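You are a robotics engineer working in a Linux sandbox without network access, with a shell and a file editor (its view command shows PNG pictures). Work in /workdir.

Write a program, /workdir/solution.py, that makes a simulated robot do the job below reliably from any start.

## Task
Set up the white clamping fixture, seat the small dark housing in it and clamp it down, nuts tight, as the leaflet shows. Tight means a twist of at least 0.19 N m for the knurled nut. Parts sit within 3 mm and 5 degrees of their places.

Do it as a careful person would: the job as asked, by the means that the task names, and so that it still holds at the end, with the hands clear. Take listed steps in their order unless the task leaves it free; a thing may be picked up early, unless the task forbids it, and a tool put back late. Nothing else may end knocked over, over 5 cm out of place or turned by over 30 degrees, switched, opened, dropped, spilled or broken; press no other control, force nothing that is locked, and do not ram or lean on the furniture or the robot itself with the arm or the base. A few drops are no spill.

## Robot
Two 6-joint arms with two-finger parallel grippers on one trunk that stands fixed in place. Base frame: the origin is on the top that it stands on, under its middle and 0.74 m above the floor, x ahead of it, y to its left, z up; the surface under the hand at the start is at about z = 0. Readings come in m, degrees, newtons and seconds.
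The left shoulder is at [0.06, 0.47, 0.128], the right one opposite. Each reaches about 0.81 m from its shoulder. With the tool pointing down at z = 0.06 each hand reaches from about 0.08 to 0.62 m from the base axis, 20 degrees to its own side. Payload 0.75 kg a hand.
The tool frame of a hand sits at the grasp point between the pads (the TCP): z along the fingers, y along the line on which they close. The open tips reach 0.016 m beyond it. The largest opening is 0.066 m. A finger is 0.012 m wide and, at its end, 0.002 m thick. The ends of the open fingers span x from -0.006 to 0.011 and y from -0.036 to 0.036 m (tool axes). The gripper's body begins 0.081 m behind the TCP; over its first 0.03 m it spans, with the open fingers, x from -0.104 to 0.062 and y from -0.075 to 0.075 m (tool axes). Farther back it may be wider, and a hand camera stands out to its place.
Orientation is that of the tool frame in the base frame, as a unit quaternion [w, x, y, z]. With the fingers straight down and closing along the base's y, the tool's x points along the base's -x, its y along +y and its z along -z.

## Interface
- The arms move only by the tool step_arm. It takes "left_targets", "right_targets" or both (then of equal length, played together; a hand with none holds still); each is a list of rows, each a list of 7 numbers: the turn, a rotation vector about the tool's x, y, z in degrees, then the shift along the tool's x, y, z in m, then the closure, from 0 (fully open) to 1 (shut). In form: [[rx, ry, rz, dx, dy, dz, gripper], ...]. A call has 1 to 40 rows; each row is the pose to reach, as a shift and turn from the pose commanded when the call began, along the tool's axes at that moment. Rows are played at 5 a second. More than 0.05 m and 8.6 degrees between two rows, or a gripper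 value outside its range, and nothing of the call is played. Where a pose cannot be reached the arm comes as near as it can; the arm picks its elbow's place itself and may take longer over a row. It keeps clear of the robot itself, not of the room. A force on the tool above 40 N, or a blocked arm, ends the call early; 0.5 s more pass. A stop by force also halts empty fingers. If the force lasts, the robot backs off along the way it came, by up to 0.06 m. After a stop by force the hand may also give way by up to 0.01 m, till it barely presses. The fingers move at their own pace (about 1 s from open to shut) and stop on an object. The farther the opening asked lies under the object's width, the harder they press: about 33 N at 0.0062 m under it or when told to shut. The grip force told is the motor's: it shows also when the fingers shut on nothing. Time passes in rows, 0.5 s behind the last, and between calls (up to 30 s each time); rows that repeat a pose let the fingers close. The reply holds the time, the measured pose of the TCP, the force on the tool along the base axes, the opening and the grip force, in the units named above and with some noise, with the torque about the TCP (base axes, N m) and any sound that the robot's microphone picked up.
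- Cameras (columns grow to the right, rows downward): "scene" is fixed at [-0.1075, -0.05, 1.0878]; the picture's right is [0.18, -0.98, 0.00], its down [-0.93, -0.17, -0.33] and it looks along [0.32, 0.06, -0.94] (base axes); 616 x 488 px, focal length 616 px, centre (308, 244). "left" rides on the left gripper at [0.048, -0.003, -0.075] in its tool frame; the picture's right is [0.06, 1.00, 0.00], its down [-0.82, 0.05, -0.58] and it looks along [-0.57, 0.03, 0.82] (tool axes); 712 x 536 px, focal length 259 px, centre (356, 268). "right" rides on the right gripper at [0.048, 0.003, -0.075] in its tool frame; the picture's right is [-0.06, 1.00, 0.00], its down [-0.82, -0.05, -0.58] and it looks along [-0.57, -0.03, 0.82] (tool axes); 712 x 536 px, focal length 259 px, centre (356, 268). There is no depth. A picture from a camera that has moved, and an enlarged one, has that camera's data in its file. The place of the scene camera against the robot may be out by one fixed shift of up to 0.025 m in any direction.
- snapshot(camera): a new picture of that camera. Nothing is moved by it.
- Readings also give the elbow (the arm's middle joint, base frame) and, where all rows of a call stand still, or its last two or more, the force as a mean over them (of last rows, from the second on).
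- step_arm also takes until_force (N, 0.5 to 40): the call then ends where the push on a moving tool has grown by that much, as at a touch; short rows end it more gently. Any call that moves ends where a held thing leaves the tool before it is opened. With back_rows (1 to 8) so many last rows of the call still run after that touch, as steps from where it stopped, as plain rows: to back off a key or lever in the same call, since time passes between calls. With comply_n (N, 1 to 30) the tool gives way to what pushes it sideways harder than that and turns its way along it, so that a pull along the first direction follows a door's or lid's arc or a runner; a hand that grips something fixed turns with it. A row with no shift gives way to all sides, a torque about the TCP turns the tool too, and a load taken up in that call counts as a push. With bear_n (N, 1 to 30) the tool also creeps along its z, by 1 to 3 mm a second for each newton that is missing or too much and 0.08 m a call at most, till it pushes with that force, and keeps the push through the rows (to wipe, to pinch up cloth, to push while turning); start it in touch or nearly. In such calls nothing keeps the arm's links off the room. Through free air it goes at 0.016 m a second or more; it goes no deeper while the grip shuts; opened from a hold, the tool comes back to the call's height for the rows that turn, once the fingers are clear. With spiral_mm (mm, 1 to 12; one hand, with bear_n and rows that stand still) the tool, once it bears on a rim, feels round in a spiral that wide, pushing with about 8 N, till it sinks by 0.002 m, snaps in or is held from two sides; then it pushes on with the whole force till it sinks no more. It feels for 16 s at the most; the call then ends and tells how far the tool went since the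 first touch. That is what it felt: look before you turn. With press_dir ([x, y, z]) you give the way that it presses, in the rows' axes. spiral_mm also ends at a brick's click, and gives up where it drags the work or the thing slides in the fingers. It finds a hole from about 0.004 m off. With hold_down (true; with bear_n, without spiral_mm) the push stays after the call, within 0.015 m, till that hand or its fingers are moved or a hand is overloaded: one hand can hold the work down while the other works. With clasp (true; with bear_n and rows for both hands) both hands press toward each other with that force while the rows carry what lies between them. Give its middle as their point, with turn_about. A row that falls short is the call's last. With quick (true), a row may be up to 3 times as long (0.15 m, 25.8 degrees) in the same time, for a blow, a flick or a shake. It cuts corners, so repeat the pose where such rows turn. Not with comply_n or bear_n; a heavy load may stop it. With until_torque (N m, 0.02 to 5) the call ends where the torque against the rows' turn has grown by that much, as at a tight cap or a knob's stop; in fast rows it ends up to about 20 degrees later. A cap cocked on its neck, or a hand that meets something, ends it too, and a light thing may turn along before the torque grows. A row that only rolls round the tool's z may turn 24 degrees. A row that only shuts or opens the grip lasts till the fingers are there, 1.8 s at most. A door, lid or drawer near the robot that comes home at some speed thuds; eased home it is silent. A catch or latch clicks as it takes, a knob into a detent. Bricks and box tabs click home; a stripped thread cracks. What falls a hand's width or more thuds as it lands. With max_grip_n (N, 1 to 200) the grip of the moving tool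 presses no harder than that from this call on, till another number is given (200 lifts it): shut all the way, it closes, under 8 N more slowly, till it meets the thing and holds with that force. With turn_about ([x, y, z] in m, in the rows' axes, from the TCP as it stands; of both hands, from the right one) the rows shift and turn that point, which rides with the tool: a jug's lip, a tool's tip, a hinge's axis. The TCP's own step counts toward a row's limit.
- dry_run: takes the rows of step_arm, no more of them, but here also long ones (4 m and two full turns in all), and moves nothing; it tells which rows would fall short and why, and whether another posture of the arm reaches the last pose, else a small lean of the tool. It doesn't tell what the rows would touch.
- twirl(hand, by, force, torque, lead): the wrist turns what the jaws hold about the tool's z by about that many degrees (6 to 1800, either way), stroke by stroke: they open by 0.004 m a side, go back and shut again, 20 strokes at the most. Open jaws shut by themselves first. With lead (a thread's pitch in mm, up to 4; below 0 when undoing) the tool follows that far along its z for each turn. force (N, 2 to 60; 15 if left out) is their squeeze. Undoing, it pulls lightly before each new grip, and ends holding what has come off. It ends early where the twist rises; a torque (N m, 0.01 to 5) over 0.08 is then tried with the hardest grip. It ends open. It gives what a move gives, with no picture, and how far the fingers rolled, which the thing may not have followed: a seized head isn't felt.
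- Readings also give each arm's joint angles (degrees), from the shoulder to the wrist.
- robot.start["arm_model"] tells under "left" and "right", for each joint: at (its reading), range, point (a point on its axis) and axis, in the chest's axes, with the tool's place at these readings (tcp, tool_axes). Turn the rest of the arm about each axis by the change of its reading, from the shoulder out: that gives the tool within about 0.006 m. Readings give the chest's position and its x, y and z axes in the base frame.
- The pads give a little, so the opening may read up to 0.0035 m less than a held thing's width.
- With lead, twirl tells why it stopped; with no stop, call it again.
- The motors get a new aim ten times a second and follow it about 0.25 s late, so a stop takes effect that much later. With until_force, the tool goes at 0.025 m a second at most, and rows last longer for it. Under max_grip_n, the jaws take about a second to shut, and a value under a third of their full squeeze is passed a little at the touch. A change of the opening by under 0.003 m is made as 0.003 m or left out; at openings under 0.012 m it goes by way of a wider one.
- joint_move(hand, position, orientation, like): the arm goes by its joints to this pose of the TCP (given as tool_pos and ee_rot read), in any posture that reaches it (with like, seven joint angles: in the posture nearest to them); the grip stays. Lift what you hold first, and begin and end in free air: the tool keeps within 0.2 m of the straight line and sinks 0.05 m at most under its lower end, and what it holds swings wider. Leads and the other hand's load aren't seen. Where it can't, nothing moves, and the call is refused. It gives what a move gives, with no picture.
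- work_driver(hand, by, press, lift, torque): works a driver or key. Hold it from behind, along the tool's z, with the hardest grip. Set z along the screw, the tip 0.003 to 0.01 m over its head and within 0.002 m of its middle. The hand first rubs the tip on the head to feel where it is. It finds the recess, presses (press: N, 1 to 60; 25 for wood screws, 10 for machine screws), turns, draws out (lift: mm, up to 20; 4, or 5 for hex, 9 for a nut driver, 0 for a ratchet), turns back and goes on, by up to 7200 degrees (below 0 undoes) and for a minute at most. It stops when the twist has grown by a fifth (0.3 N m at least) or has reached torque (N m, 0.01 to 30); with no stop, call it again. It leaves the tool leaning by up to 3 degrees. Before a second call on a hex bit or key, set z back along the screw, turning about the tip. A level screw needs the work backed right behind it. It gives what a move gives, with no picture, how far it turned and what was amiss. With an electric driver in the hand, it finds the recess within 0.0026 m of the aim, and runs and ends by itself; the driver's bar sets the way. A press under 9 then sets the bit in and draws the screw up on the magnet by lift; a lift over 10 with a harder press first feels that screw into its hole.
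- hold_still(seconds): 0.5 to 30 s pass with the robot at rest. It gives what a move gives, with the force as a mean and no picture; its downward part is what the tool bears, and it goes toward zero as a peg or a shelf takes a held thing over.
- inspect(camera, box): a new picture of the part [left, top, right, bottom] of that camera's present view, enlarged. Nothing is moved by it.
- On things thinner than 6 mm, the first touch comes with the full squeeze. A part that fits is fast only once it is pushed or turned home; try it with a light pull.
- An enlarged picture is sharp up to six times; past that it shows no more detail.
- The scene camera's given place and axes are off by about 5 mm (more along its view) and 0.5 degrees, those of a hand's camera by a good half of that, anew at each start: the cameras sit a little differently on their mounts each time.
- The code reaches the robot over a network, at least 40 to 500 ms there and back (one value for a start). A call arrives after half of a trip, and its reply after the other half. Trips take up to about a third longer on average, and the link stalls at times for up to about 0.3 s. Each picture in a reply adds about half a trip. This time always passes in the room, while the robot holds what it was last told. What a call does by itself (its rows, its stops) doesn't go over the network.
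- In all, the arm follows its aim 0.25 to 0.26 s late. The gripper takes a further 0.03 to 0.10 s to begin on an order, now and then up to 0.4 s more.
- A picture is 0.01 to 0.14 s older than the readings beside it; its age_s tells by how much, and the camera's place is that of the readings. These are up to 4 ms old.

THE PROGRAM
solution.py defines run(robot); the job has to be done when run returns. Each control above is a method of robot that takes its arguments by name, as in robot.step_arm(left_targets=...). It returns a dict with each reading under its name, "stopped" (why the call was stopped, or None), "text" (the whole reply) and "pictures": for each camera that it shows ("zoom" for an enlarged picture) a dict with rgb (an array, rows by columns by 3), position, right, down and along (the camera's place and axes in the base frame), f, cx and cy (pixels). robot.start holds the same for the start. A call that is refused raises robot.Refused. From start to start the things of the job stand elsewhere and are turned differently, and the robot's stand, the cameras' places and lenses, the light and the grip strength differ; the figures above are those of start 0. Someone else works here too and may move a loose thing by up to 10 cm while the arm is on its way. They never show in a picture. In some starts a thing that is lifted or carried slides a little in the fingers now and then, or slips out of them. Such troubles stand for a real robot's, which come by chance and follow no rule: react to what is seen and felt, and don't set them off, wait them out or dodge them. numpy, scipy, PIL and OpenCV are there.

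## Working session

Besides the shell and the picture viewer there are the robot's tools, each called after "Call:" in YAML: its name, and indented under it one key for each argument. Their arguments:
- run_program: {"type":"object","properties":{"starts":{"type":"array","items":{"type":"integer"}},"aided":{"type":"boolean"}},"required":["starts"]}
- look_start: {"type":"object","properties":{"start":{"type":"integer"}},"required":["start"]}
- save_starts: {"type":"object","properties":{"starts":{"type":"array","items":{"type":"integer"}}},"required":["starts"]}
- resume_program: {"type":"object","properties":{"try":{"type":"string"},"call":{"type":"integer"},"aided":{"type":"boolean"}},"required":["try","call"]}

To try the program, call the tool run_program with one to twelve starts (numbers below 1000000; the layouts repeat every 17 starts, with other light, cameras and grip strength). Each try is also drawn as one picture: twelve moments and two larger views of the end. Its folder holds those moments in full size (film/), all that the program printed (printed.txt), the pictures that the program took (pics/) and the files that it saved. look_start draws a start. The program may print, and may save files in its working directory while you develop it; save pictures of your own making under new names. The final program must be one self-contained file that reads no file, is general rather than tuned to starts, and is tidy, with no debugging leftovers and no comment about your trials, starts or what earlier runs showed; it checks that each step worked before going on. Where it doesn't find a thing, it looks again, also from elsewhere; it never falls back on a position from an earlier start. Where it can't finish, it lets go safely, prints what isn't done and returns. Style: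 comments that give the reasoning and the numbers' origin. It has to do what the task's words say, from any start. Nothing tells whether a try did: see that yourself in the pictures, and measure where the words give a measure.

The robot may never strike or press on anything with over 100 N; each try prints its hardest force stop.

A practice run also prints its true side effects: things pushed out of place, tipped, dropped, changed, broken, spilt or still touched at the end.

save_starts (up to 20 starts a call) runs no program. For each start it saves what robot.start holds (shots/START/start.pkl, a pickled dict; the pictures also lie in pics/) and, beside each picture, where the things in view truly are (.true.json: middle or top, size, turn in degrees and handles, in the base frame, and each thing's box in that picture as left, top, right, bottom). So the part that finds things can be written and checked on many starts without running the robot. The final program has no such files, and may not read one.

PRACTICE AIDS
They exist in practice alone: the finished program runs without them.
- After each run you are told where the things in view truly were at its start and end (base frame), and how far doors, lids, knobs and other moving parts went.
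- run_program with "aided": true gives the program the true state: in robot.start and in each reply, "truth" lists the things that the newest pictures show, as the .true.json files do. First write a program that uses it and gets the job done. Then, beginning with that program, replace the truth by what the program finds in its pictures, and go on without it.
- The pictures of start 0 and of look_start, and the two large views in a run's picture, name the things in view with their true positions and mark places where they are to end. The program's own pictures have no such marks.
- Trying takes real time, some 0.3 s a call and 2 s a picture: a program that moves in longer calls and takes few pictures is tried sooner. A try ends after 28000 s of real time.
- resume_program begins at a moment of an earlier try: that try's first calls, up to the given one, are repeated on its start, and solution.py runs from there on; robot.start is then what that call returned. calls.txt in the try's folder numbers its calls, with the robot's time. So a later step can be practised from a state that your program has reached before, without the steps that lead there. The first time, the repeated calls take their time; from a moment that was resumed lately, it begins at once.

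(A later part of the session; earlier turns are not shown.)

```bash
        self.line(arm, raised(arm.tool(), 0.03 if kind is HOUSING else 0.015))
        self.look_at_load(arm, anew=True)

    def let_go(self, arm, rise):
        """Opens the fingers a little and draws them up."""
        part, arm.part = arm.part, None
        part.T, part.held = arm.tool() @ part.held, None
        arm.grip(min(arm.gap + 9 * MM, arm.OPENING))
        self.line(arm, raised(arm.tool(), rise), free=False)
        return part

    def put_down(self, arm, taker):
        T = resting_place(self.bench, arm, taker)
        self.travel(arm, raised(T, 0.025))
        held = arm.part.held
        self.look_at_load(arm)
        T = T @ held @ inverse(arm.part.held)
        T = raised(T, -min(apply(T @ arm.part.held, arm.part.kind.shape.corners)[:, 2].min(), apply(T, TIP_CORNERS)[:, 2].min()))
        self.line(arm, raised(T, -0.5 * MM), 0.008, free=False)
        part = self.let_go(arm, 0.03)
        part.T = pose(rot(Z, heading(part.T)), place(part.T) * (1, 1, 0))

    def aim_at(self, arm, seat, fixture):
        """The tool pose, nearest to the present one, that has the held part in its seat."""
        part, goal = arm.part, fixture @ seat.T
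        turn = wrap(heading(arm.tool() @ part.held) - heading(goal), 2 * np.pi / len(seat.kind.turns))
        yaw = heading(arm.tool() @ part.held) - heading(goal) - (0 if seat.kind.round else turn)
        return goal @ pose(rot(Z, yaw)) @ inverse(part.held)

    def insert(self, arm, seat, T):
        bench, part, kind = self.bench, arm.part, seat.kind
        self.travel(arm, raised(T, seat.hover))
        for attempt in range(5):
            self.look_at_load(arm)
            view = bench.look(arm)
            view.ignore(kind.shape, part.T)
            fit = bench.fit_fixture(view)
            fixture = fit.T if fit.support > 0.5 else bench.fixture
            T = self.aim_at(arm, seat, fixture)
            note('aim', kind=kind.name, fixture=bench.fixture, local=fit.T, support=fit.support, points=fit.points, T=T)  # DEV
            if length(difference(raised(T, seat.hover), arm.tool())[3:5]) > 4 * MM:
                self.line(arm, raised(T, seat.hover))
            self.line(arm, raised(T, seat.entry + 4 * MM), 0.008)
            if kind is HOUSING:
                self.look_at_load(arm)
                T = self.aim_at(arm, seat, fixture)
            arm.trim(T, place(part.held), 0.45 * MM)

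            def height():
                return (arm.tool() @ part.held)[2, 3] - (fixture @ seat.T)[2, 3]

            inside = max(seat.entry - 9 * MM, seat.release)
            self.line(arm, raised(arm.tool(), inside - height()), 0.004, free=False)
            note('enter', kind=kind.name, short=height() - inside, off=difference(arm.tool() @ part.held, T @ part.held), force=arm.read('contact_force'))  # DEV
            if height() < inside + 3.5 * MM:
                break
            self.line(arm, raised(arm.tool(), seat.hover - height()), free=False)
        else:
            raise Trouble(f'the {kind.name} does not go in')
        if inside > seat.release:
            self.line(arm, raised(T, seat.release), 0.012, free=False)
        note('seated', kind=kind.name, short=height() - seat.release, off=difference(arm.tool() @ part.held, T @ part.held), force=arm.read('contact_force'))  # DEV
        if kind is NUT:
            checkpoint(self, 'nut')  # DEV
            self.screw(arm, seat)
        self.let_go(arm, min(seat.hover, seat.entry + 0.02) - seat.release + 0.01)
        self.confirm(arm, part, seat)

    def screw(self, arm, seat):
        raise SystemExit

    def confirm(self, arm, part, seat):
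        """Checks in a picture that the part is in its seat."""
        bench, kind = self.bench, seat.kind
        arm.grip(arm.OPENING)
        part.T = bench.fixture @ seat.T
        view = bench.look(arm)
        view.ignore(kind.shape, part.T)
        fit = bench.fit_fixture(view)
        if fit.support > 0.6 and fit.points > 100:
            bench.sight(arm, view, fit)
            bench.calibrate()
        goal = bench.fixture @ seat.T
        view = bench.look(arm, apply(goal, kind.height * Z), min(1.15 * kind.size + 0.02, 0.17))
        fit = fit_part(view, kind, [goal], [0.05, 0.05, 0.03, 0.002, 0.002, 0.004])
        error = difference(fit.T, goal)
        note('confirm', kind=kind.name, support=fit.support, error=error, points=fit.points)  # DEV
        bench.loose.remove(part)
        if fit.support < 0.3 or length(error[3:]) > 4 * MM:
            print('unconfirmed', kind.name, round(fit.support, 2), (error / MM).round(1))  # DEV
        part.T = goal
        bench.placed.append(part)

    def fill(self, seat):
        """Brings one part to its seat, by way of the mat if no single grip does for both ends."""
        bench, kind = self.bench, seat.kind
        for attempt in range(10):
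            try:
                if not bench.spare(kind):
                    self.search([kind], self.lost_near)
                arm, part, onward, seater, relay = choose(bench, seat)
                self.pick(arm, part, onward)
                T, cost = cheapest(*placings(arm, Relief(bench.things()), seat, bench.fixture, part.held[None]))
                note('plan', kind=kind.name, side=arm.side, cost=cost, relay=relay, slant=slant(T))  # DEV
                if cost <= relay + 0.5:
                    return self.insert(arm, seat, T)
                self.put_down(arm, seater)
            except Trouble as trouble:
                print(f'Trying again: {trouble}.')
                self.recover()
        raise Trouble(f'the {kind.name} could not be brought to its place')

    def recover(self):
        """Frees the hands after a step has gone wrong."""
        for arm in self.bench.arms:
            if arm not in self.parked:
                if arm.part is None:
                    arm.grip(min(arm.gap + 0.02, arm.OPENING))
                arm.line(raised(arm.tool(), 0.03), free=False)
                if arm.part is not None:
                    self.put_down(arm, arm)

    def work(self):
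        if self.bench.fixture is None:
            self.lost_near = None
            self.get_ready()
            note('stock', parts=[(p.kind.name, p.T, p.score) for p in self.bench.loose], fixture=self.bench.fixture)  # DEV
        while self.open_seats:
            checkpoint(self, 'seat')  # DEV
            self.fill(self.open_seats[0])
            self.open_seats.pop(0)
        for arm in self.bench.arms:
            self.park(arm)


def run(robot):
    job = Job(robot)
    try:
        job.work()
    except Trouble as trouble:
        print(f'Not done: {trouble}.')
E
cat > dev/harness.py <<'E'


# ---- dev harness (not part of the final program)
import pickle, time, traceback, io
LOG=[]
def note(kind_,**k): LOG.append(('note:'+kind_,k,{'pictures':{}}))
def _strip(r):
    r=dict(r); P={}
    for c,p in r.get('pictures',{}).items():
        p=dict(p); p['png']=cv2.imencode('.png',np.asarray(p.pop('rgb'))[:,:,::-1],[cv2.IMWRITE_PNG_COMPRESSION,1])[1]; P[c]=p
    r['pictures']=P; return r
_f=open('log.pk','wb')
def _dump():
    while LOG: pickle.dump(LOG.pop(0),_f)
    _f.flush()
_call=Link.call
NCALL=[0]; FIRST=[True]
def _logged(self,name,**a):
    if FIRST[0]: LOG.append(('start',{},_strip(self.robot.start))); FIRST[0]=False
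    r=_call(self,name,**a); NCALL[0]+=1; s=_strip(r); s['n']=NCALL[0]; LOG.append((name,a,s)); _dump(); return r
Link.call=_logged
_print=print
def print(*a,**k): note('print',text=' '.join(map(str,a))); _print(f'[{NCALL[0]}]',*a,**k)
class _P(pickle.Pickler):
    def persistent_id(self,o):
        if isinstance(o,Kind): return ('kind',o.name)
        if isinstance(o,Seat): return ('seat',SEATS.index(o))
        if isinstance(o,Link): return ('link',0)
        if isinstance(o,type) and o.__name__ in ('Job','Bench','Arm','Part'): return ('class',o.__name__)
    def reducer_override(self,o):
        if type(o).__name__ in ('Job','Bench','Arm','Part'): return (object.__new__,(type(o),),o.__dict__)
        return NotImplemented
def checkpoint(job,tag):
    note('checkpoint',tag=tag,n=NCALL[0],left=len(job.open_seats))
    lens=[a.lens for a in job.bench.arms]+[job.bench.scene_lens]
    small=[dict(l,rgb=np.zeros(l['rgb'].shape,np.uint8)) for l in lens]
    job.bench.arms[0].lens,job.bench.arms[1].lens,job.bench.scene_lens=small
    b=io.BytesIO(); _P(b).dump(job); import zlib; open(f'state_{NCALL[0]}.pz','wb').write(zlib.compress(b.getvalue()))
def restore(robot,path):
    import zlib
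    link=Link(robot); NCALL[0]=int(path.split('_')[-1][:-3])
    class U(pickle.Unpickler):
        def persistent_load(self,i):
            return {'kind':lambda:[k for k in KINDS if k.name==i[1]][0],'seat':lambda:SEATS[i[1]],'link':lambda:link,'class':lambda:globals()[i[1]]}[i[0]]()
    job=U(io.BytesIO(zlib.decompress(open(path,'rb').read()))).load()
    if 'left_tool_pos' not in link.state: link.call('hold_still',seconds=.5)
    return job
_run=run
def run(robot):
    t=time.process_time()
    try: _run(robot)
    except SystemExit: pass
    except Exception: print(traceback.format_exc()[-900:])
    note('end',cpu=time.process_time()-t); _dump()
E
python - <<'E'
p='/workdir/src/g_bench.py'; s=open(p).read()
s=s.replace("        self.scene_pose = camera_pose(link.robot.start['pictures']['scene'])","        self.scene_lens = link.robot.start['pictures']['scene']\n        self.scene_pose = camera_pose(self.scene_lens)").replace("View(self.link.robot.start['pictures']['scene'], self.scene_pose)","View(self.scene_lens, self.scene_pose)")
open(p,'w').write(s)
E
cat > dev/t11.py <<'E'
from lib import *
# offline: stock from logged scene tiles, and plans from the truth
for s in map(int,sys.argv[1:]):
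    B,vs,tr=anchored('010',s); B.leaflet=inverse(B.fixture)@find_leaflet(vs[0],B.fixture).T; t0=time.time()
    for v in vs[1:10]: B.take_stock(v,KINDS)
    out=[]
    for k in KINDS:
        ts=[true_pose(t) for t in tr if TRUTH[t['name']] is k]
        out.append(k.name.split()[-1]+' '+' '.join(f'{min(apart(p.T,T) for T in ts)/MM:.0f}({p.score:.2f})' for p in sorted(B.loose,key=lambda p:-p.score) if p.kind is k))
    print(s,round(time.time()-t0,1),'lack',[k.name for k in B.lacking(KINDS)],' | '.join(out))
E
python dev/t11.py 0 2 5 8 10 11 12 13
```

```text
0 7.9 lack ['packing piece', 'knurled nut'] cup 1(0.60) | pad 1(0.81) | piece 1(0.75) | saddle 1(0.60) 1(0.54) | housing 1(1.00) | bar 1(0.66) 4(0.48) | washer 1(0.99) 1(0.89) 1(0.89) 1(0.77) | nut 1(0.67) 82(0.63) 1(0.62)
2 6.0 lack [] cup 1(0.95) | pad 1(0.80) | piece 1(0.72) 3(0.54) | saddle 1(0.60) 1(0.57) | housing 1(1.00) | bar 0(0.74) 1(0.67) | washer 0(0.98) 1(0.97) 1(0.95) 1(0.61) | nut 1(0.74) 0(0.64) 328(0.63) 1(0.62)
5 8.0 lack ['packing piece'] cup 0(0.77) | pad 1(0.76) | piece 2(0.65) | saddle 0(0.68) 1(0.57) | housing 1(0.99) | bar 0(0.71) 1(0.65) | washer 1(0.92) 1(0.90) 1(0.87) 1(0.76) | nut 1(0.70) 1(0.65) 214(0.64) 1(0.60)
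8 9.4 lack [] cup 1(0.68) | pad 1(0.80) | piece 1(0.75) 1(0.55) | saddle 1(0.65) 1(0.55) | housing 1(0.99) | bar 1(0.59) 0(0.56) | washer 1(0.93) 1(0.92) 1(0.75) 1(0.69) | nut 0(0.76) 70(0.67) 1(0.61) 1(0.57)
10 5.9 lack ['knurled nut'] cup 1(0.96) | pad 1(0.76) | piece 1(0.72) 1(0.64) | saddle 1(0.53) 1(0.52) | housing 1(1.00) | bar 1(0.75) 1(0.58) | washer 1(0.98) 0(0.94) 0(0.80) 1(0.78) | nut 106(0.78) 1(0.74) 1(0.71)
11 6.9 lack [] cup 0(0.75) | pad 1(0.80) | piece 1(0.77) 1(0.65) | saddle 1(0.50) 1(0.45) | housing 1(1.00) | bar 1(0.79) 1(0.71) | washer 1(0.98) 1(0.97) 1(0.97) 1(0.97) | nut 1(0.73) 1(0.69) 61(0.64) 2(0.63)
12 6.5 lack ['clamp bar'] cup 1(0.65) | pad 1(0.79) | piece 1(0.69) 1(0.60) | saddle 1(0.63) 1(0.59) | housing 1(1.00) | bar 1(0.79) | washer 0(0.98) 1(0.98) 1(0.92) 1(0.62) | nut 1(0.71) 110(0.68) 2(0.68) 2(0.66)
13 5.2 lack ['clamp bar'] cup 1(0.93) | pad 1(0.77) | piece 1(0.75) 1(0.70) | saddle 1(0.59) 1(0.54) | housing 1(1.00) | bar 1(0.60) | washer 1(0.99) 1(0.98) 1(0.90) 1(0.88) | nut 1(0.67) 104(0.65) 1(0.59) 2(0.56)
```

```bash
cd /workdir; ls -la . src dev runs | head -100; wc -l src/*.py dev/*.py
```

```text
.:
total 92
drwxr-xr-x 10 agent agent  4096 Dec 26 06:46 .
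drwxr-xr-x 22 root  root   4096 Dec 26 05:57 ..
drwxr-xr-x  2 agent agent  4096 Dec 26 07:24 dev
drwxr-xr-x  2 agent agent  4096 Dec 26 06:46 old
drwxr-xr-x  2 agent agent  4096 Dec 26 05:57 pics
drwxr-xr-x 23 agent agent  4096 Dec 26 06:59 runs
drwxr-xr-x 19 agent agent  4096 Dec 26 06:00 shots
-rw-r--r--  1 agent agent 50422 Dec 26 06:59 solution.py
drwxr-xr-x  2 agent agent  4096 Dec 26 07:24 src
drwxr-xr-x  3 agent agent  4096 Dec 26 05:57 start0
drwxr-xr-x  2 agent agent  4096 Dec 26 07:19 tmp

dev:
total 200
drwxr-xr-x  2 agent agent 4096 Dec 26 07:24 .
drwxr-xr-x 10 agent agent 4096 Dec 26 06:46 ..
-rw-r--r--  1 agent agent 2051 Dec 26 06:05 base0.py
-rw-r--r--  1 agent agent 2670 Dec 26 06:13 bundle.py
-rw-r--r--  1 agent agent 1182 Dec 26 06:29 cal1.py
-rw-r--r--  1 agent agent 2316 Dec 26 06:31 cal2.py
-rw-r--r--  1 agent agent  943 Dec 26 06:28 closeups.py
-rw-r--r--  1 agent agent  498 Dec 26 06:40 dry1.py
-rw-r--r--  1 agent agent 5348 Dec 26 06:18 exp1.py
-rw-r--r--  1 agent agent 1371 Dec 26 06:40 exp2.py
-rw-r--r--  1 agent agent  529 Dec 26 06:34 fing1.py
-rw-r--r--  1 agent agent 1582 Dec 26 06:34 fing2.py
-rw-r--r--  1 agent agent 1247 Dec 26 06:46 fing3.py
-rw-r--r--  1 agent agent 2338 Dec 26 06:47 fing4.py
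-rw-r--r--  1 agent agent 4762 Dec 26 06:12 fit0.py
-rw-r--r--  1 agent agent 2188 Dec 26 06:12 fixfit.py
-rw-r--r--  1 agent agent 4967 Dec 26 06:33 geofit.py
-rw-r--r--  1 agent agent 2738 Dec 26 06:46 geofit2.py
-rw-r--r--  1 agent agent  895 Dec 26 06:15 given.py
-rw-r--r--  1 agent agent  824 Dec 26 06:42 hand1.py
-rw-r--r--  1 agent agent 2501 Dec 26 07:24 harness.py
-rw-r--r--  1 agent agent 1606 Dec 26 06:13 kerr.py
-rw-r--r--  1 agent agent 2514 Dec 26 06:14 kfit.py
-rw-r--r--  1 agent agent 1177 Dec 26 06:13 kin0.py
-rw-r--r--  1 agent agent  947 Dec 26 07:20 lag.py
-rw-r--r--  1 agent agent 1257 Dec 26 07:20 lag2.py
-rw-r--r--  1 agent agent 2455 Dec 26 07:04 lib.py
-rw-r--r--  1 agent agent 2452 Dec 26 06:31 meas1.py
-rw-r--r--  1 agent agent 1104 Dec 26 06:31 meas2.py
-rw-r--r--  1 agent agent 2309 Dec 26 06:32 meas3.py
-rw-r--r--  1 agent agent  732 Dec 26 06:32 meas4.py
-rw-r--r--  1 agent agent 1859 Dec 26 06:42 meas5.py
-rw-r--r--  1 agent agent  509 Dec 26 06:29 ramp.py
-rw-r--r--  1 agent agent  796 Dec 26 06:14 servo.py
-rw-r--r--  1 agent agent 1762 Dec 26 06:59 stage1.py
-rw-r--r--  1 agent agent  116 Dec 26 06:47 t1.py
-rw-r--r--  1 agent agent 1240 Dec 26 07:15 t10.py
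-rw-r--r--  1 agent agent  631 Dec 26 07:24 t11.py
-rw-r--r--  1 agent agent 1227 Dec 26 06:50 t2.py
-rw-r--r--  1 agent agent 1130 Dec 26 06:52 t3.py
-rw-r--r--  1 agent agent  319 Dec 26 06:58 t4.py
-rw-r--r--  1 agent agent  788 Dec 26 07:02 t5.py
-rw-r--r--  1 agent agent 1196 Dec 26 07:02 t6.py
-rw-r--r--  1 agent agent 1623 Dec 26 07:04 t7.py
-rw-r--r--  1 agent agent  463 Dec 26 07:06 t8.py
-rw-r--r--  1 agent agent 1893 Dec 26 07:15 t9.py
-rw-r--r--  1 agent agent 1425 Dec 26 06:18 util.py

runs:
total 92
drwxr-xr-x 23 agent agent 4096 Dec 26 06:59 .
drwxr-xr-x 10 agent agent 4096 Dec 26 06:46 ..
drwxr-xr-x  3 agent agent 4096 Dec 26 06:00 002_start1
drwxr-xr-x  4 agent agent 4096 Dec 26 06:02 003_start7
drwxr-xr-x  4 agent agent 4096 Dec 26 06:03 004_start7
drwxr-xr-x  4 agent agent 4096 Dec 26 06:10 005_start11
drwxr-xr-x  4 agent agent 4096 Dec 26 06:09 005_start13
drwxr-xr-x  4 agent agent 4096 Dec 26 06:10 005_start7
drwxr-xr-x  4 agent agent 4096 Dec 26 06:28 006_start13
drwxr-xr-x  4 agent agent 4096 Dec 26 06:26 006_start2
drwxr-xr-x  4 agent agent 4096 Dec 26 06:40 007_start13
drwxr-xr-x  4 agent agent 4096 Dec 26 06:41 008_start13
drwxr-xr-x  4 agent agent 4096 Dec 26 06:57 009_start0
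drwxr-xr-x  4 agent agent 4096 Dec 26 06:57 009_start12
drwxr-xr-x  4 agent agent 4096 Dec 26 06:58 009_start2
drwxr-xr-x  4 agent agent 4096 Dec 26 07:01 010_start0
drwxr-xr-x  4 agent agent 4096 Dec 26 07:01 010_start10
drwxr-xr-x  4 agent agent 4096 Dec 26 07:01 010_start11
drwxr-xr-x  4 agent agent 4096 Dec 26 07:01 010_start12
drwxr-xr-x  4 agent agent 4096 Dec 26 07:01 010_start13
drwxr-xr-x  4 agent agent 4096 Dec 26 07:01 010_start2
drwxr-xr-x  4 agent agent 4096 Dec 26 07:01 010_start5
drwxr-xr-x  4 agent agent 4096 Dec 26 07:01 010_start8

src:
total 108
drwxr-xr-x  2 agent agent  4096 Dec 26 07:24 .
drwxr-xr-x 10 agent agent  4096 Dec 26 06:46 ..
-rw-r--r--  1 agent agent  4217 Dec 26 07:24 a_geometry.py
-rw-r--r--  1 agent agent 11677 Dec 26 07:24 b_fit.py
-rw-r--r--  1 agent agent  9320 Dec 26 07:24 c_things.py
-rw-r--r--  1 agent agent 12665 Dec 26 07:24 d_arm.py
-rw-r--r--  1 agent agent  5832 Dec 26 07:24 e_room.py
-rw-r--r--  1 agent agent 10788 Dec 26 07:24 f_see.py
   151 src/a_geometry.py
   222 src/b_fit.py
   152 src/c_things.py
   243 src/d_arm.py
   100 src/e_room.py
   178 src/f_see.py
   133 src/g_bench.py
   137 src/h_plan.py
   314 src/i_job.py
    36 dev/base0.py
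    49 dev/bundle.py
    20 dev/cal1.py
    36 dev/cal2.py
    19 dev/closeups.py
    13 dev/dry1.py
    86 dev/exp1.py
    23 dev/exp2.py
    12 dev/fing1.py
    27 dev/fing2.py
    17 dev/fing3.py
    33 dev/fing4.py
    89 dev/fit0.py
    34 dev/fixfit.py
    67 dev/geofit.py
    36 dev/geofit2.py
    13 dev/given.py
    16 dev/hand1.py
    54 dev/harness.py
    25 dev/kerr.py
    44 dev/kfit.py
    22 dev/kin0.py
    10 dev/lag.py
    19 dev/lag2.py
    47 dev/lib.py
    37 dev/meas1.py
    21 dev/meas2.py
    34 dev/meas3.py
    16 dev/meas4.py
    30 dev/meas5.py
     8 dev/ramp.py
    13 dev/servo.py
    31 dev/stage1.py
     4 dev/t1.py
    16 dev/t10.py
    10 dev/t11.py
    15 dev/t2.py
    15 dev/t3.py
     7 dev/t4.py
    12 dev/t5.py
    18 dev/t6.py
    22 dev/t7.py
     9 dev/t8.py
    27 dev/t9.py
    31 dev/util.py
  2853 total
```

```bash
cd /workdir; cat src/a_geometry.py src/b_fit.py src/c_things.py
```

```text
import functools
import itertools

import cv2
import numpy as np
from scipy.optimize import least_squares
from scipy.spatial import ConvexHull

MM = 1e-3
DEG = np.pi / 180
X, Y, Z = np.eye(3)


class Trouble(Exception):
    """A step did not work out; the caller decides whether to try it again."""


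# ---------------------------------------------------------------- geometry
# Poses are 4 x 4 matrices. These helpers also take whole stacks of them.

def length(v):
    return np.linalg.norm(v, axis=-1)


def unit(v):
    return np.asarray(v, float) / np.maximum(length(v), 1e-12)[..., None]


def wrap(angle, period=2 * np.pi):
    return (angle + period / 2) % period - period / 2


def rot(axis, angle):
    K = np.cross(np.eye(3), np.asarray(axis, float)[..., None, :])
    angle = np.asarray(angle, float)[..., None, None]
    return np.eye(3) + np.sin(angle) * K + (1 - np.cos(angle)) * K @ K


def rotvec(R):
    if R.ndim > 2:
        return np.array([rotvec(one) for one in R]).reshape(*R.shape[:-1])
    skew = np.array([R[2, 1] - R[1, 2], R[0, 2] - R[2, 0], R[1, 0] - R[0, 1]]) / 2
    sine, cosine = length(skew), (np.trace(R) - 1) / 2
    if sine < 1e-6:
        return skew if cosine > 0 else cv2.Rodrigues(np.array(R))[0].ravel()
    return skew * np.arctan2(sine, cosine) / sine


def from_quaternion(q):
    return rot(unit(q[1:]), 2 * np.arctan2(length(q[1:]), q[0]))


def to_quaternion(R):
    v = rotvec(R)
    return [float(np.cos(length(v) / 2)), *map(float, unit(v) * np.sin(length(v) / 2))]


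def pose(R=np.eye(3), p=(0, 0, 0)):
    T = np.zeros(np.broadcast_shapes(np.shape(R)[:-2], np.shape(p)[:-1]) + (4, 4))
    T[..., :3, :3], T[..., :3, 3], T[..., 3, 3] = R, p, 1
    return T


def axes(T):
    return T[..., :3, :3]


def place(T):
    return T[..., :3, 3]


def inverse(T):
    back = axes(T).swapaxes(-1, -2)
    return pose(back, -(back @ place(T)[..., None])[..., 0])


def apply(T, points):
    points = np.asarray(points, float)
    return points @ axes(T).swapaxes(-1, -2) + (place(T) if points.ndim == 1 else place(T)[..., None, :])


def shifted(T, shift):
    return pose(axes(T), place(T) + shift)


def raised(T, height):
    return shifted(T, np.multiply.outer(height, Z))


def turned(T, R, about):
    return pose(R, about) @ shifted(T, -about)


def difference(A, B):
    """Turn and shift, in the outer frame's axes, that lead from pose B to pose A."""
    return np.concatenate([rotvec(axes(A) @ axes(B).swapaxes(-1, -2)), place(A) - place(B)], -1)


def nudged(T, change):
    turn = change[..., :3]
    return pose(rot(unit(turn), length(turn)) @ axes(T), place(T) + change[..., 3:])


def heading(T):
    return np.arctan2(T[..., 1, 0], T[..., 0, 0])


def tilt(T):
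    return np.arccos(np.clip(T[..., 2, 2], -1, 1))


def apart(A, B):
    """Distance of two poses as seen from above."""
    return length(place(A)[..., :2] - place(B)[..., :2])


def pointing_down(yaw, lean=0.0):
    """Tool axes with the fingers down. The hand camera looks along yaw; lean swings the tips that way."""
    return rot(Z, yaw) @ rot(Y, np.pi - lean)


def pointing(direction, yaw):
    """Tool axes with the fingers along a direction, reached from pointing down by the shortest turn."""
    return rot(unit(np.cross(-Z, direction)), np.arccos(-unit(direction)[2])) @ pointing_down(yaw)


def at_level(outline, z):
    return np.c_[outline, np.full(len(outline), z)]


def ring(radius, z, centre=(0, 0), n=32):
    a = np.arange(n) * 2 * np.pi / n
    return at_level(np.c_[np.cos(a), np.sin(a)] * radius + centre, z)


def rounded_box(half_x, half_y, radius, z, centre=(0, 0)):
    a = (np.arange(4)[:, None] + np.linspace(0, 1, 4)).ravel() * np.pi / 2
    corners = np.repeat([(1, 1), (-1, 1), (-1, -1), (1, -1)], 4, axis=0) * (half_x - radius, half_y - radius)
    return at_level(corners + radius * np.c_[np.cos(a), np.sin(a)] + centre, z)


def slab(half_x, half_y, radius, zs, centre=(0, 0)):
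    return np.vstack([rounded_box(half_x, half_y, radius, z, centre) for z in zs])


def lathe(profile, centre=(0, 0), n=32):
    return np.vstack([ring(r, z, centre, n) for r, z in profile])


def box(xs, ys, zs):
    return np.array(list(itertools.product(xs, ys, zs)), float)

# ---------------------------------------------------------------- shapes and their fit to pictures

class Shape:
    """A rigid thing in its own frame, given in mm.

    solids: (corners of a convex piece, contrast). rims: (closed line, side it is seen from, contrast).
    Contrast says how the edge looks from inside to outside: BRIGHT, DARK, ANY or the thing's own
    COLOUR (HOLE: that colour outside); an UNSEEN solid only hides and blocks.
    """
    BRIGHT, DARK, ANY, COLOUR, HOLE, UNSEEN = range(6)

    def __init__(self, solids, rims=(), colour=None):
        self.solids = [(corners * MM, contrast) for corners, contrast in solids]
        self.rims = [(line * MM, np.array(side, float), contrast) for line, side, contrast in rims]
        self.faces = [np.unique(ConvexHull(corners).equations.round(7), axis=0) for corners, _ in self.solids]
        self.corners = np.vstack([corners for corners, _ in self.solids])
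        self.colour = colour

    def skin(self):
        """Points all over the surface, some 6 mm apart."""
        points = []
        for corners, _ in self.solids:
            for triangle in corners[ConvexHull(corners).simplices]:
                n = 1 + int(length(triangle - np.roll(triangle, 1, 0)).max() / (4 * MM))
                points.append(np.array([(i, j, n - i - j) for i in range(n + 1) for j in range(n + 1 - i)]) @ triangle / n)
        points = np.vstack(points)
        return points[np.unique(np.rint(points / (6 * MM)), axis=0, return_index=True)[1]]

    def hides(self, points, eye, margin=-0.3 * MM):
        """Which lines of sight from the points to the eye (own frame) pass through a solid."""
        hidden = np.zeros(len(points), bool)
        way = eye - points
        for faces in self.faces:
            slope = way @ faces[:, :3].T
            with np.errstate(divide='ignore', invalid='ignore'):
                reach = (margin - points @ faces[:, :3].T - faces[:, 3]) / slope
            hidden |= np.where(slope < 0, reach, 0).max(1) < np.where(slope >= 0, reach, 1).min(1, initial=1)
        return hidden

    def outlines(self, view, T):
        for corners, contrast in self.solids:
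            pixels, depth = view.project(apply(T, corners))
            if contrast != Shape.UNSEEN and depth.min() > 0.01:
                order = cv2.convexHull(pixels.astype(np.float32), returnPoints=False)[:, 0]
                yield corners[order], pixels[order], contrast
        eye = apply(inverse(T), view.eye)
        for line, side, contrast in self.rims:
            pixels, depth = view.project(apply(T, line))
            if depth.min() > 0.01 and (eye - line[0]) @ side > 0:
                way = 1 if cv2.contourArea(pixels.astype(np.float32), oriented=True) > 0 else -1
                yield line[::way], pixels[::way], contrast

    def edge_points(self, view, T, spacing):
        """Visible points on the edges: place (own frame), pixel, outward normal in the picture, contrast."""
        found = [(np.zeros((0, 3)), np.zeros((0, 2)), np.zeros(0, int))]
        for line, pixels, contrast in self.outlines(view, T):
            sides = np.roll(pixels, -1, 0) - pixels
            lengths = np.linalg.norm(sides, axis=1) + 1e-9
            run = np.r_[0, np.cumsum(lengths)]
            count = int(np.clip(run[-1] / spacing, 12, 1500))
            at = (np.arange(count) + 0.5) * run[-1] / count
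            k = np.searchsorted(run, at) - 1
            share = ((at - run[k]) / lengths[k])[:, None]
            found.append((line[k] + share * (np.roll(line, -1, 0) - line)[k],
                          np.c_[sides[k, 1], -sides[k, 0]] / lengths[k, None], np.full(count, contrast)))
        points, normals, contrasts = map(np.concatenate, zip(*found))
        pixels, _ = view.project(apply(T, points))
        keep = view.shows(pixels)
        keep[keep] = ~self.hides(points[keep], apply(inverse(T), view.eye))
        return points[keep], pixels[keep], normals[keep], contrasts[keep]

    def silhouette(self, view, T):
        mask = np.zeros(view.size[::-1], np.uint8)
        for corners, _ in self.solids:
            pixels, depth = view.project(apply(T, corners))
            if (depth > 0.01).sum() >= 3:
                hull = cv2.convexHull(np.clip(pixels[depth > 0.01], -1e4, 1e4).astype(np.float32))
                cv2.fillConvexPoly(mask, np.round(hull * 16).astype(np.int32), 1, shift=4)
        return mask


class View:
    """A picture with the pose of its camera (x right, y down, z along the view)."""

    # Each colour as a test on log(red / green) and log(blue / green), counted from the mat's own values,
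    # which cancels the camera's colour cast. Above zero is that colour.
    COLOURS = {'blue': lambda r, b: b - 0.45,
               'amber': lambda r, b: np.minimum(-b - 0.25, r),
               'red': lambda r, b: np.minimum(r - 0.85, b + 0.4),
               'mat': lambda r, b: 3 * (0.14 - np.hypot(r, b))}

    def __init__(self, picture, T, mat=(0, 0)):
        self.mat = mat
        self.rgb = np.asarray(picture['rgb'])
        self.smooth = cv2.GaussianBlur(self.rgb.astype(np.float32), (0, 0), 0.6)
        self.size = self.rgb.shape[1::-1]
        self.f = picture['f']
        self.centre = np.array([picture['cx'], picture['cy']]) - 0.5  # arrays count from a pixel's middle
        self.T = T
        self.blind = np.zeros(self.rgb.shape[:2], np.uint8)
        self.colours = {}

    @property
    def eye(self):
        return self.T[:3, 3]

    def chroma(self):
        logs = np.log(self.smooth + 4)  # the 4 keeps the grain of black areas from looking coloured
        return logs[..., 0] - logs[..., 1] - self.mat[0], logs[..., 2] - logs[..., 1] - self.mat[1]

    def colour(self, name):
        """From 0 to 1, how surely each pixel has this colour."""
        if name not in self.colours:
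            self.colours[name] = np.clip(0.5 + 3 * self.COLOURS[name](*self.chroma()), 0, 1).astype(np.float32)
        return self.colours[name]

    def project(self, points):
        local = (np.atleast_2d(points) - self.eye) @ self.T[:3, :3]
        return self.centre + self.f * local[:, :2] / np.maximum(local[:, 2:], 1e-3), local[:, 2]

    def pixels_for(self, sizes, point):
        """How many pixels these sizes (mm) take up at a point; at least two."""
        return np.maximum(2, np.rint(np.array(sizes) * MM * self.f / max(self.project(point)[1][0], 0.03))).astype(int)

    def window(self, point, width):
        """The box to enlarge so that this width round a point is seen; the pictures stay sharp up to six times."""
        (middle,), (depth,) = self.project(point)
        half = np.array(self.size) / 2 * np.clip(width * self.f / max(depth, 0.03) / self.size[1], 1 / 6, 1)
        middle = np.clip(middle, half, self.size - half)
        return [*(middle - half), *(middle + half)]

    def on_level(self, pixels, z):
        """Where the lines of sight through the pixels meet the level z."""
        flat = (np.atleast_2d(pixels) - self.centre) / self.f
        rays = np.c_[flat, np.ones(len(flat))] @ self.T[:3, :3].T
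        return self.eye + rays * (z - self.eye[2]) / np.minimum(rays[:, 2:], -1e-3)

    def shows(self, pixels):
        inside = np.all((pixels > 3) & (pixels < np.array(self.size) - 4), axis=1)
        column, row = np.round(pixels[inside]).astype(int).T
        inside[inside] = self.blind[row, column] == 0
        return inside

    def ignore(self, shape, T, margin=3):
        self.blind |= cv2.dilate(shape.silhouette(self, T), np.ones((2 * int(margin) + 1,) * 2, np.uint8))

    def find_edges(self, pixels, normals, contrasts, colour, reach):
        """For each point, the offset along its normal of the best fitting edge, and its quality (0 to 1)."""
        steps = np.arange(-reach - 2.5, reach + 2.51, 0.5)
        along = np.c_[-normals[:, 1], normals[:, 0]]
        lines = pixels[:, None] + steps[None, :, None] * normals[:, None]

        def profile(image):
            return sum(cv2.remap(image, (lines + k * along[:, None]).astype(np.float32), None, cv2.INTER_LINEAR,
                                 borderMode=cv2.BORDER_REPLICATE) for k in (-1, 0, 1)) / 3

        values = profile(self.smooth)
        change = values[:, 4:-2] - values[:, 2:-4]
        slope = np.linalg.norm(change, axis=2)
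        inner = slope[:, 1:-1]
        falls = change.sum(2)[:, 1:-1] < 0
        kind = contrasts[:, None]
        # A slope of 20 grey levels a pixel is well above the grain; stronger edges count little more.
        quality = inner / (inner + 10) * np.where(kind == Shape.BRIGHT, falls, np.where(kind == Shape.DARK, ~falls, 1))
        if colour:
            own = profile(self.colour(colour))
            leaves = own[:, :-8] - own[:, 8:]
            fits = np.where(kind == Shape.COLOUR, leaves, np.where(kind == Shape.HOLE, -leaves, 1))
            quality = quality * np.clip(0.25 + 1.5 * fits, 0.1, 1)
        quality = quality * ((inner > slope[:, :-2]) & (inner >= slope[:, 2:]))
        offsets = steps[4:-4]
        best = (quality * np.exp(-0.3 * (offsets / reach) ** 2)).argmax(1)
        rows = np.arange(len(pixels))
        before, peak, after = (slope[rows, best + k] for k in range(3))
        fine = np.clip(0.5 * (before - after) / np.minimum(before - 2 * peak + after, -1e-6), -1, 1)
        return offsets[best] + 0.5 * fine, quality[rows, best]


class Fit:
    """A fitted pose, the share of the outline that the pictures confirm, and the pose's information matrix."""

    def __init__(self, T, support=0.0, points=0, information=None):
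        self.T, self.support, self.points, self.information = T, support, points, information


def fit_shape(shape, views, guess, spread, reaches, expected=None, spacing=4):
    """Moves the shape till its edges lie on those of the pictures.

    spread: how far turn (rad) and shift (m) may differ from the expected pose, axis by axis, or a covariance.
    reaches: how many pixels to search to either side, round by round.
    """
    T = guess
    expected = guess if expected is None else expected
    spread = np.asarray(spread, float)
    stiffness = np.linalg.inv(spread) if spread.ndim == 2 else np.diag(spread ** -2.0)
    for reach in reaches:
        found = []
        for view in views:
            points, pixels, normals, contrasts = shape.edge_points(view, T, spacing)
            if len(points):
                offsets, quality = view.find_edges(pixels, normals, contrasts, shape.colour, reach)
                points = apply(T, points)
                local = (points - view.eye) @ view.T[:3, :3]
                pull = np.c_[normals, -(normals * local[:, :2]).sum(1) / local[:, 2]] * view.f / local[:, 2:]
                pull = pull @ view.T[:3, :3].T
                found.append((np.c_[np.cross(points - T[:3, 3], pull), pull], offsets, quality))
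        if sum(len(f[1]) for f in found) < 10:
            return Fit(T)
        J, offsets, quality = map(np.concatenate, zip(*found))
        back, change = difference(expected, T), np.zeros(6)
        for k in range(7):
            scale = max(reach * 0.7 ** k, reach / 4, 0.6)
            weight = quality ** 2 / (1 + ((offsets - J @ change) / scale) ** 2) ** 2
            # Neighbouring points share their errors, so each counts as a measurement good to about a pixel.
            information = J.T @ (J * weight[:, None])
            change = np.linalg.solve(information + stiffness, J.T @ (weight * offsets) + stiffness @ back)
        T = nudged(T, change)
    confirmed = (quality > 0.3) & (np.abs(offsets - J @ change) < max(1.0, reach / 2))
    return Fit(T, confirmed.mean(), len(offsets), information)



# ---------------------------------------------------------------- the things of the job
# All sizes are in mm and were measured in enlarged pictures of the parts. A part's frame sits in the
# middle of its underside, with x along its length; the fixture's sits on the bench between the studs.

STUDS = [(x, y) for y in (78, -78) for x in (29, -29)]
STUD_TOP, PLATE_TOP, BLOCK_TOP = 173, 20, 89
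CUP_HOLE = (-8, -8.3)
NOSE = (5.5, -8.2)
TIP = np.array([3.5, 0, 16]) * MM  # midway between the fingertips, in the tool's frame


def fixture_shape():
    solids = [(slab(70, 175, 8, (0, PLATE_TOP - 0.6), (0, -49)), Shape.UNSEEN)]
    solids += [(lathe([(3.5, PLATE_TOP), (3.5, PLATE_TOP + 3)], bolt, 12), Shape.DARK)
               for bolt in itertools.product((-58, 58), (-212, 114))]
    solids += [(box((-40, 40), (y - 9, y + 9), (PLATE_TOP, BLOCK_TOP)), Shape.ANY) for y in (-78, 78)]
    for stud in STUDS:
        solids += [(lathe([(3.8, BLOCK_TOP), (3.8, 155.5)], stud, 16), Shape.ANY),
                   (lathe([(4, 155), (4, 170.5), (3, STUD_TOP)], stud, 16), Shape.ANY)]
    return Shape(solids, [(rounded_box(70, 175, 8, PLATE_TOP, (0, -49)), Z, Shape.BRIGHT),
                          (ring(10.1, PLATE_TOP - 0.6, CUP_HOLE), Z, Shape.DARK),
                          (ring(20.8, PLATE_TOP - 0.6, (-5.3, -168.6)), Z, Shape.DARK)])


def strap_shape(thickness, colour, *extra):
    """A 78 x 14 mm strap with two stud holes; seen from either face."""
    holes = [(ring(4.3, z, (x, 0)), side, Shape.HOLE) for x in (-29, 29) for z, side in ((thickness - 0.7, Z), (0.7, -Z))]
    return Shape([(slab(39, 7, 2, (0, thickness)), Shape.COLOUR), *extra], holes, colour)


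def saddle_shape():
    horn = np.array([(x, y, z) for x, z in ((0, 6), (18, 24), (21, 24), (21, 6)) for y in (-7, 7)], float)
    return strap_shape(6, 'blue', (horn, Shape.COLOUR), (horn * (-1, 1, 1), Shape.COLOUR))


FLANGE = np.array([(-21.5, 50.8), (-5.5, 50.8), (1.5, 49.2), (36.5, 32.6), (40.3, 29), (45.2, 18.5), (46.3, 13),
                   (46.3, -14), (44.8, -19.5), (40, -29.5), (36.8, -32.3), (2, -50), (-3, -51), (-21, -51),
                   (-25.5, -49.7), (-44.2, -30.5), (-49.3, -18.5), (-50.7, -12), (-50.7, 11), (-49.2, 17.5),
                   (-42.8, 32), (-39.8, 36), (-26.5, 49)])
OPENING = np.array([(-18, 43), (-6, 43), (-1.5, 41.8), (31.5, 26.3), (34.3, 23.5), (37.3, 16.8), (38.2, 12),
                    (38.2, -12.5), (37.2, -17), (34.6, -23), (32, -25.5), (0, -42), (-4, -43.1), (-18.5, -43.1),
                    (-22, -42), (-37, -26), (-41.6, -17), (-42.8, -11), (-42.8, 11), (-41.8, 15.5), (-36.5, 27),
                    (-34, 30.3), (-22, 41.8)])


def housing_shape():
    """Black on the whole, so only the bright machined flange and its two lugs count as edges."""
    long_lug = np.array([(-50.7, -7.5), (-60, -7.3), (-70, -3.3), (-72.2, 0), (-70, 3.2), (-60, 7.1), (-50.7, 7.4)])
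    short_lug = np.array([(46.3, 7.5), (55.7, 7.4), (61.6, 5.3), (63.6, 0), (61.6, -5.1), (55.7, -7.1), (46.3, -7.4)])
    outline = np.vstack([FLANGE[:7], short_lug, FLANGE[7:18], long_lug, FLANGE[18:]])
    bowl = np.vstack([at_level(FLANGE, 119.6), at_level(0.95 * FLANGE, 85), ring(24, 45, NOSE, 12)])
    tubes = lathe([(19, -84), (19, 84)], n=12)[:, [2, 1, 0]] + (0, 0, 100)
    solids = [bowl, tubes, lathe([(20, 0), (22, 45)], NOSE, 12)]
    return Shape([(solid, Shape.UNSEEN) for solid in solids],
                 [(at_level(outline, 120), Z, Shape.BRIGHT), (at_level(OPENING, 120), Z, Shape.DARK)])


def finger_shape(gap):
    """Both fingers in the tool frame: a wedge that thins to the tip, and the bow at its root."""
    wedge = np.array([(8.5, 0, 16), (-1.5, 0, 16), (8.5, 1.5, 16), (-1.5, 1.5, 16),
                      (21.7, 4.3, -41), (22.5, 17.6, -40), (-18.9, 2.5, -58), (-18.9, 22, -58)])
    bow = np.array([(x, y, z) for x, z in ((22, -41), (27.5, -46), (28.5, -53), (26, -80), (-20, -80), (-20, -56))
                    for y in (2.5, 28)])
    return Shape([((solid + (0, gap / MM / 2, 0)) * (1, side, 1), contrast)
                  for solid, contrast in ((wedge, Shape.DARK), (bow, Shape.UNSEEN)) for side in (1, -1)])


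class Kind:
    """A kind of part.

    width: across the grip. tips: height of the fingertips over its underside. symmetry: how many turns about
    its upright axis look alike. sure: the share of its outline that a picture has to confirm.
    """

    def __init__(self, name, count, shape, width, tips, symmetry, sure):
        self.name, self.count, self.shape, self.sure = name, count, shape, sure
        self.width, self.tips = width * MM, tips * MM
        self.gap = min(self.width + (22 if symmetry == 1 else 14) * MM, 0.066)  # of the fingers on their way down
        self.size = 2 * length(shape.corners[:, :2]).max()
        self.height = shape.corners[:, 2].max()
        self.round = symmetry > 2
        self.turns = pose(rot(Z, np.arange(symmetry) * 2 * np.pi / symmetry))


ROUND = 24  # a round part is tried in steps of 15 degrees
CUP = Kind('locating cup', 1, Shape([(lathe([(26.8, 10), (26.8, 28.6)]), Shape.UNSEEN), (lathe([(9.8, 0), (9.8, 10)]), Shape.UNSEEN)],
                                    [(ring(26.6, 29), Z, Shape.ANY), (ring(22.2, 29), Z, Shape.ANY)]), 54, 16, ROUND, 0.6)
PAD = Kind('nose pad', 1, Shape([(lathe([(19.5, 0), (19.5, 3)]), Shape.COLOUR)], [(ring(5, 3), Z, Shape.HOLE)], 'red'), 39, 0, ROUND, 0.4)
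PACKING = Kind('packing piece', 2, strap_shape(6, 'amber'), 14, 0, 2, 0.45)
SADDLE = Kind('vee saddle', 2, saddle_shape(), 14, 0, 2, 0.45)
HOUSING = Kind('housing', 1, housing_shape(), 8, 104, 1, 0.6)
BAR = Kind('clamp bar', 2, strap_shape(12, 'amber'), 14, 4.5, 2, 0.45)
WASHER = Kind('thick washer', 4, Shape([(lathe([(11, 0), (11, 4.5), (10.5, 5)]), Shape.UNSEEN)],
                                       [(ring(10.6, 5), Z, Shape.ANY), (ring(4.7, 4.9), Z, Shape.ANY)]), 22, 0, ROUND, 0.8)
NUT = Kind('knurled nut', 4, Shape([(lathe([(12.6, 0), (12.6, 18.3), (12.3, 19)]), Shape.ANY)],
                                   [(ring(12.4, 19), Z, Shape.ANY), (ring(4.5, 18.8), Z, Shape.ANY)]), 25.5, 7, ROUND, 0.62)
KINDS = CUP, PAD, PACKING, SADDLE, HOUSING, BAR, WASHER, NUT
STRAPS = PACKING, SADDLE, BAR

FIXTURE = fixture_shape()
# What is fixed round the fixture, in its frame: the pad's rack with its pedestal, the packing pieces' rack, the
# walls behind and to the left, and the next station with its own parts and leaflet.
NEXT_STATION = -330
STATION = Shape([(solid, Shape.UNSEEN) for solid in (
    box((45, 115), (157, 289), (0, 12)), lathe([(15, 0), (15, 22)], (80, 257), 12), box((-45, 0), (172, 262), (0, 8)),
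    box((365, 500), (-1200, 1100), (0, 900)), box((-700, 500), (995, 1100), (0, 900)),
    box((-48, 72), (-390, -335), (0, 65)), box((-150, 60), (-1200, -420), (0, 60)), box((60, 160), (-1200, -435), (0, 130)),
    np.array([(x, y, z) for x, z in ((140, 0), (290, 270), (365, 0)) for y in (-1200, -455)], float))])
# The leaflet is an A3 board that leans back by 30 degrees on a stand; its frame sits in the middle of its foot.
LEAFLET = Shape([(np.array([(x + back, y, z) for x, z in ((0, 5), (150, 265)) for back in (0, 2) for y in (-212, 212)], float),
                  Shape.BRIGHT), (np.array([(x, y, z) for x, z in ((4, 0), (154, 260), (200, 0)) for y in (-205, 205)], float),
                                  Shape.UNSEEN)])
# The robot's own pole and the feet of its arms, in the base frame.
STAND = Shape([(lathe(profile, centre, 12), Shape.UNSEEN) for profile, centre in (
    ([(44, 0), (44, 12), (28, 40)], (0, 0)), ([(18, 0), (18, 700)], (0, 0)),
    *[(profile, (60, y)) for y in (-470, 470) for profile in ([(108, 0), (108, 15)], [(72, 0), (72, 150)])])])


class Part:
    """One part and where it is. held: its pose in the tool's frame while it is carried."""

    def __init__(self, kind, T, score=1.0):
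        self.kind, self.T, self.score = kind, T, score
        self.held = None
        self.failures = 0


class Seat:
    """Where a part belongs, in the fixture's frame.

    Heights are those of the part's underside: at the hover it is free of everything, at the entry it meets
    what guides it, and at the release the fingers let go.
    """

    def __init__(self, kind, centre, z, entry, hover=None, release=None, yaw=0):
        self.kind, self.T = kind, pose(rot(Z, yaw * DEG), np.r_[centre, z] * MM)
        self.entry = (entry - z) * MM
        self.hover = self.entry + 14 * MM if hover is None else (hover - z) * MM
        self.release = 0.5 * MM if release is None else (release - z) * MM


# In the leaflet's order. The fingers don't fit into the cup, so the pad is let go in its mouth; over a packing
# piece the hand's body would come down on the studs, so it slides the last 4 mm by itself.
SEATS = [Seat(CUP, CUP_HOLE, 10, PLATE_TOP), Seat(PAD, CUP_HOLE, 24, 39, release=39),
         *[Seat(PACKING, (0, y), BLOCK_TOP, STUD_TOP, release=BLOCK_TOP + 4) for y in (78, -78)],
         *[Seat(SADDLE, (0, y), 95, STUD_TOP, release=97) for y in (78, -78)],
         Seat(HOUSING, (0.2, -2.8), 27, 39, hover=105, yaw=-90),
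         *[Seat(BAR, (0, y), 146, STUD_TOP) for y in (78, -78)],
         *[Seat(WASHER, stud, 158, STUD_TOP, release=159.5) for stud in STUDS],
         *[Seat(NUT, stud, 163, STUD_TOP, release=169) for stud in STUDS]]
```

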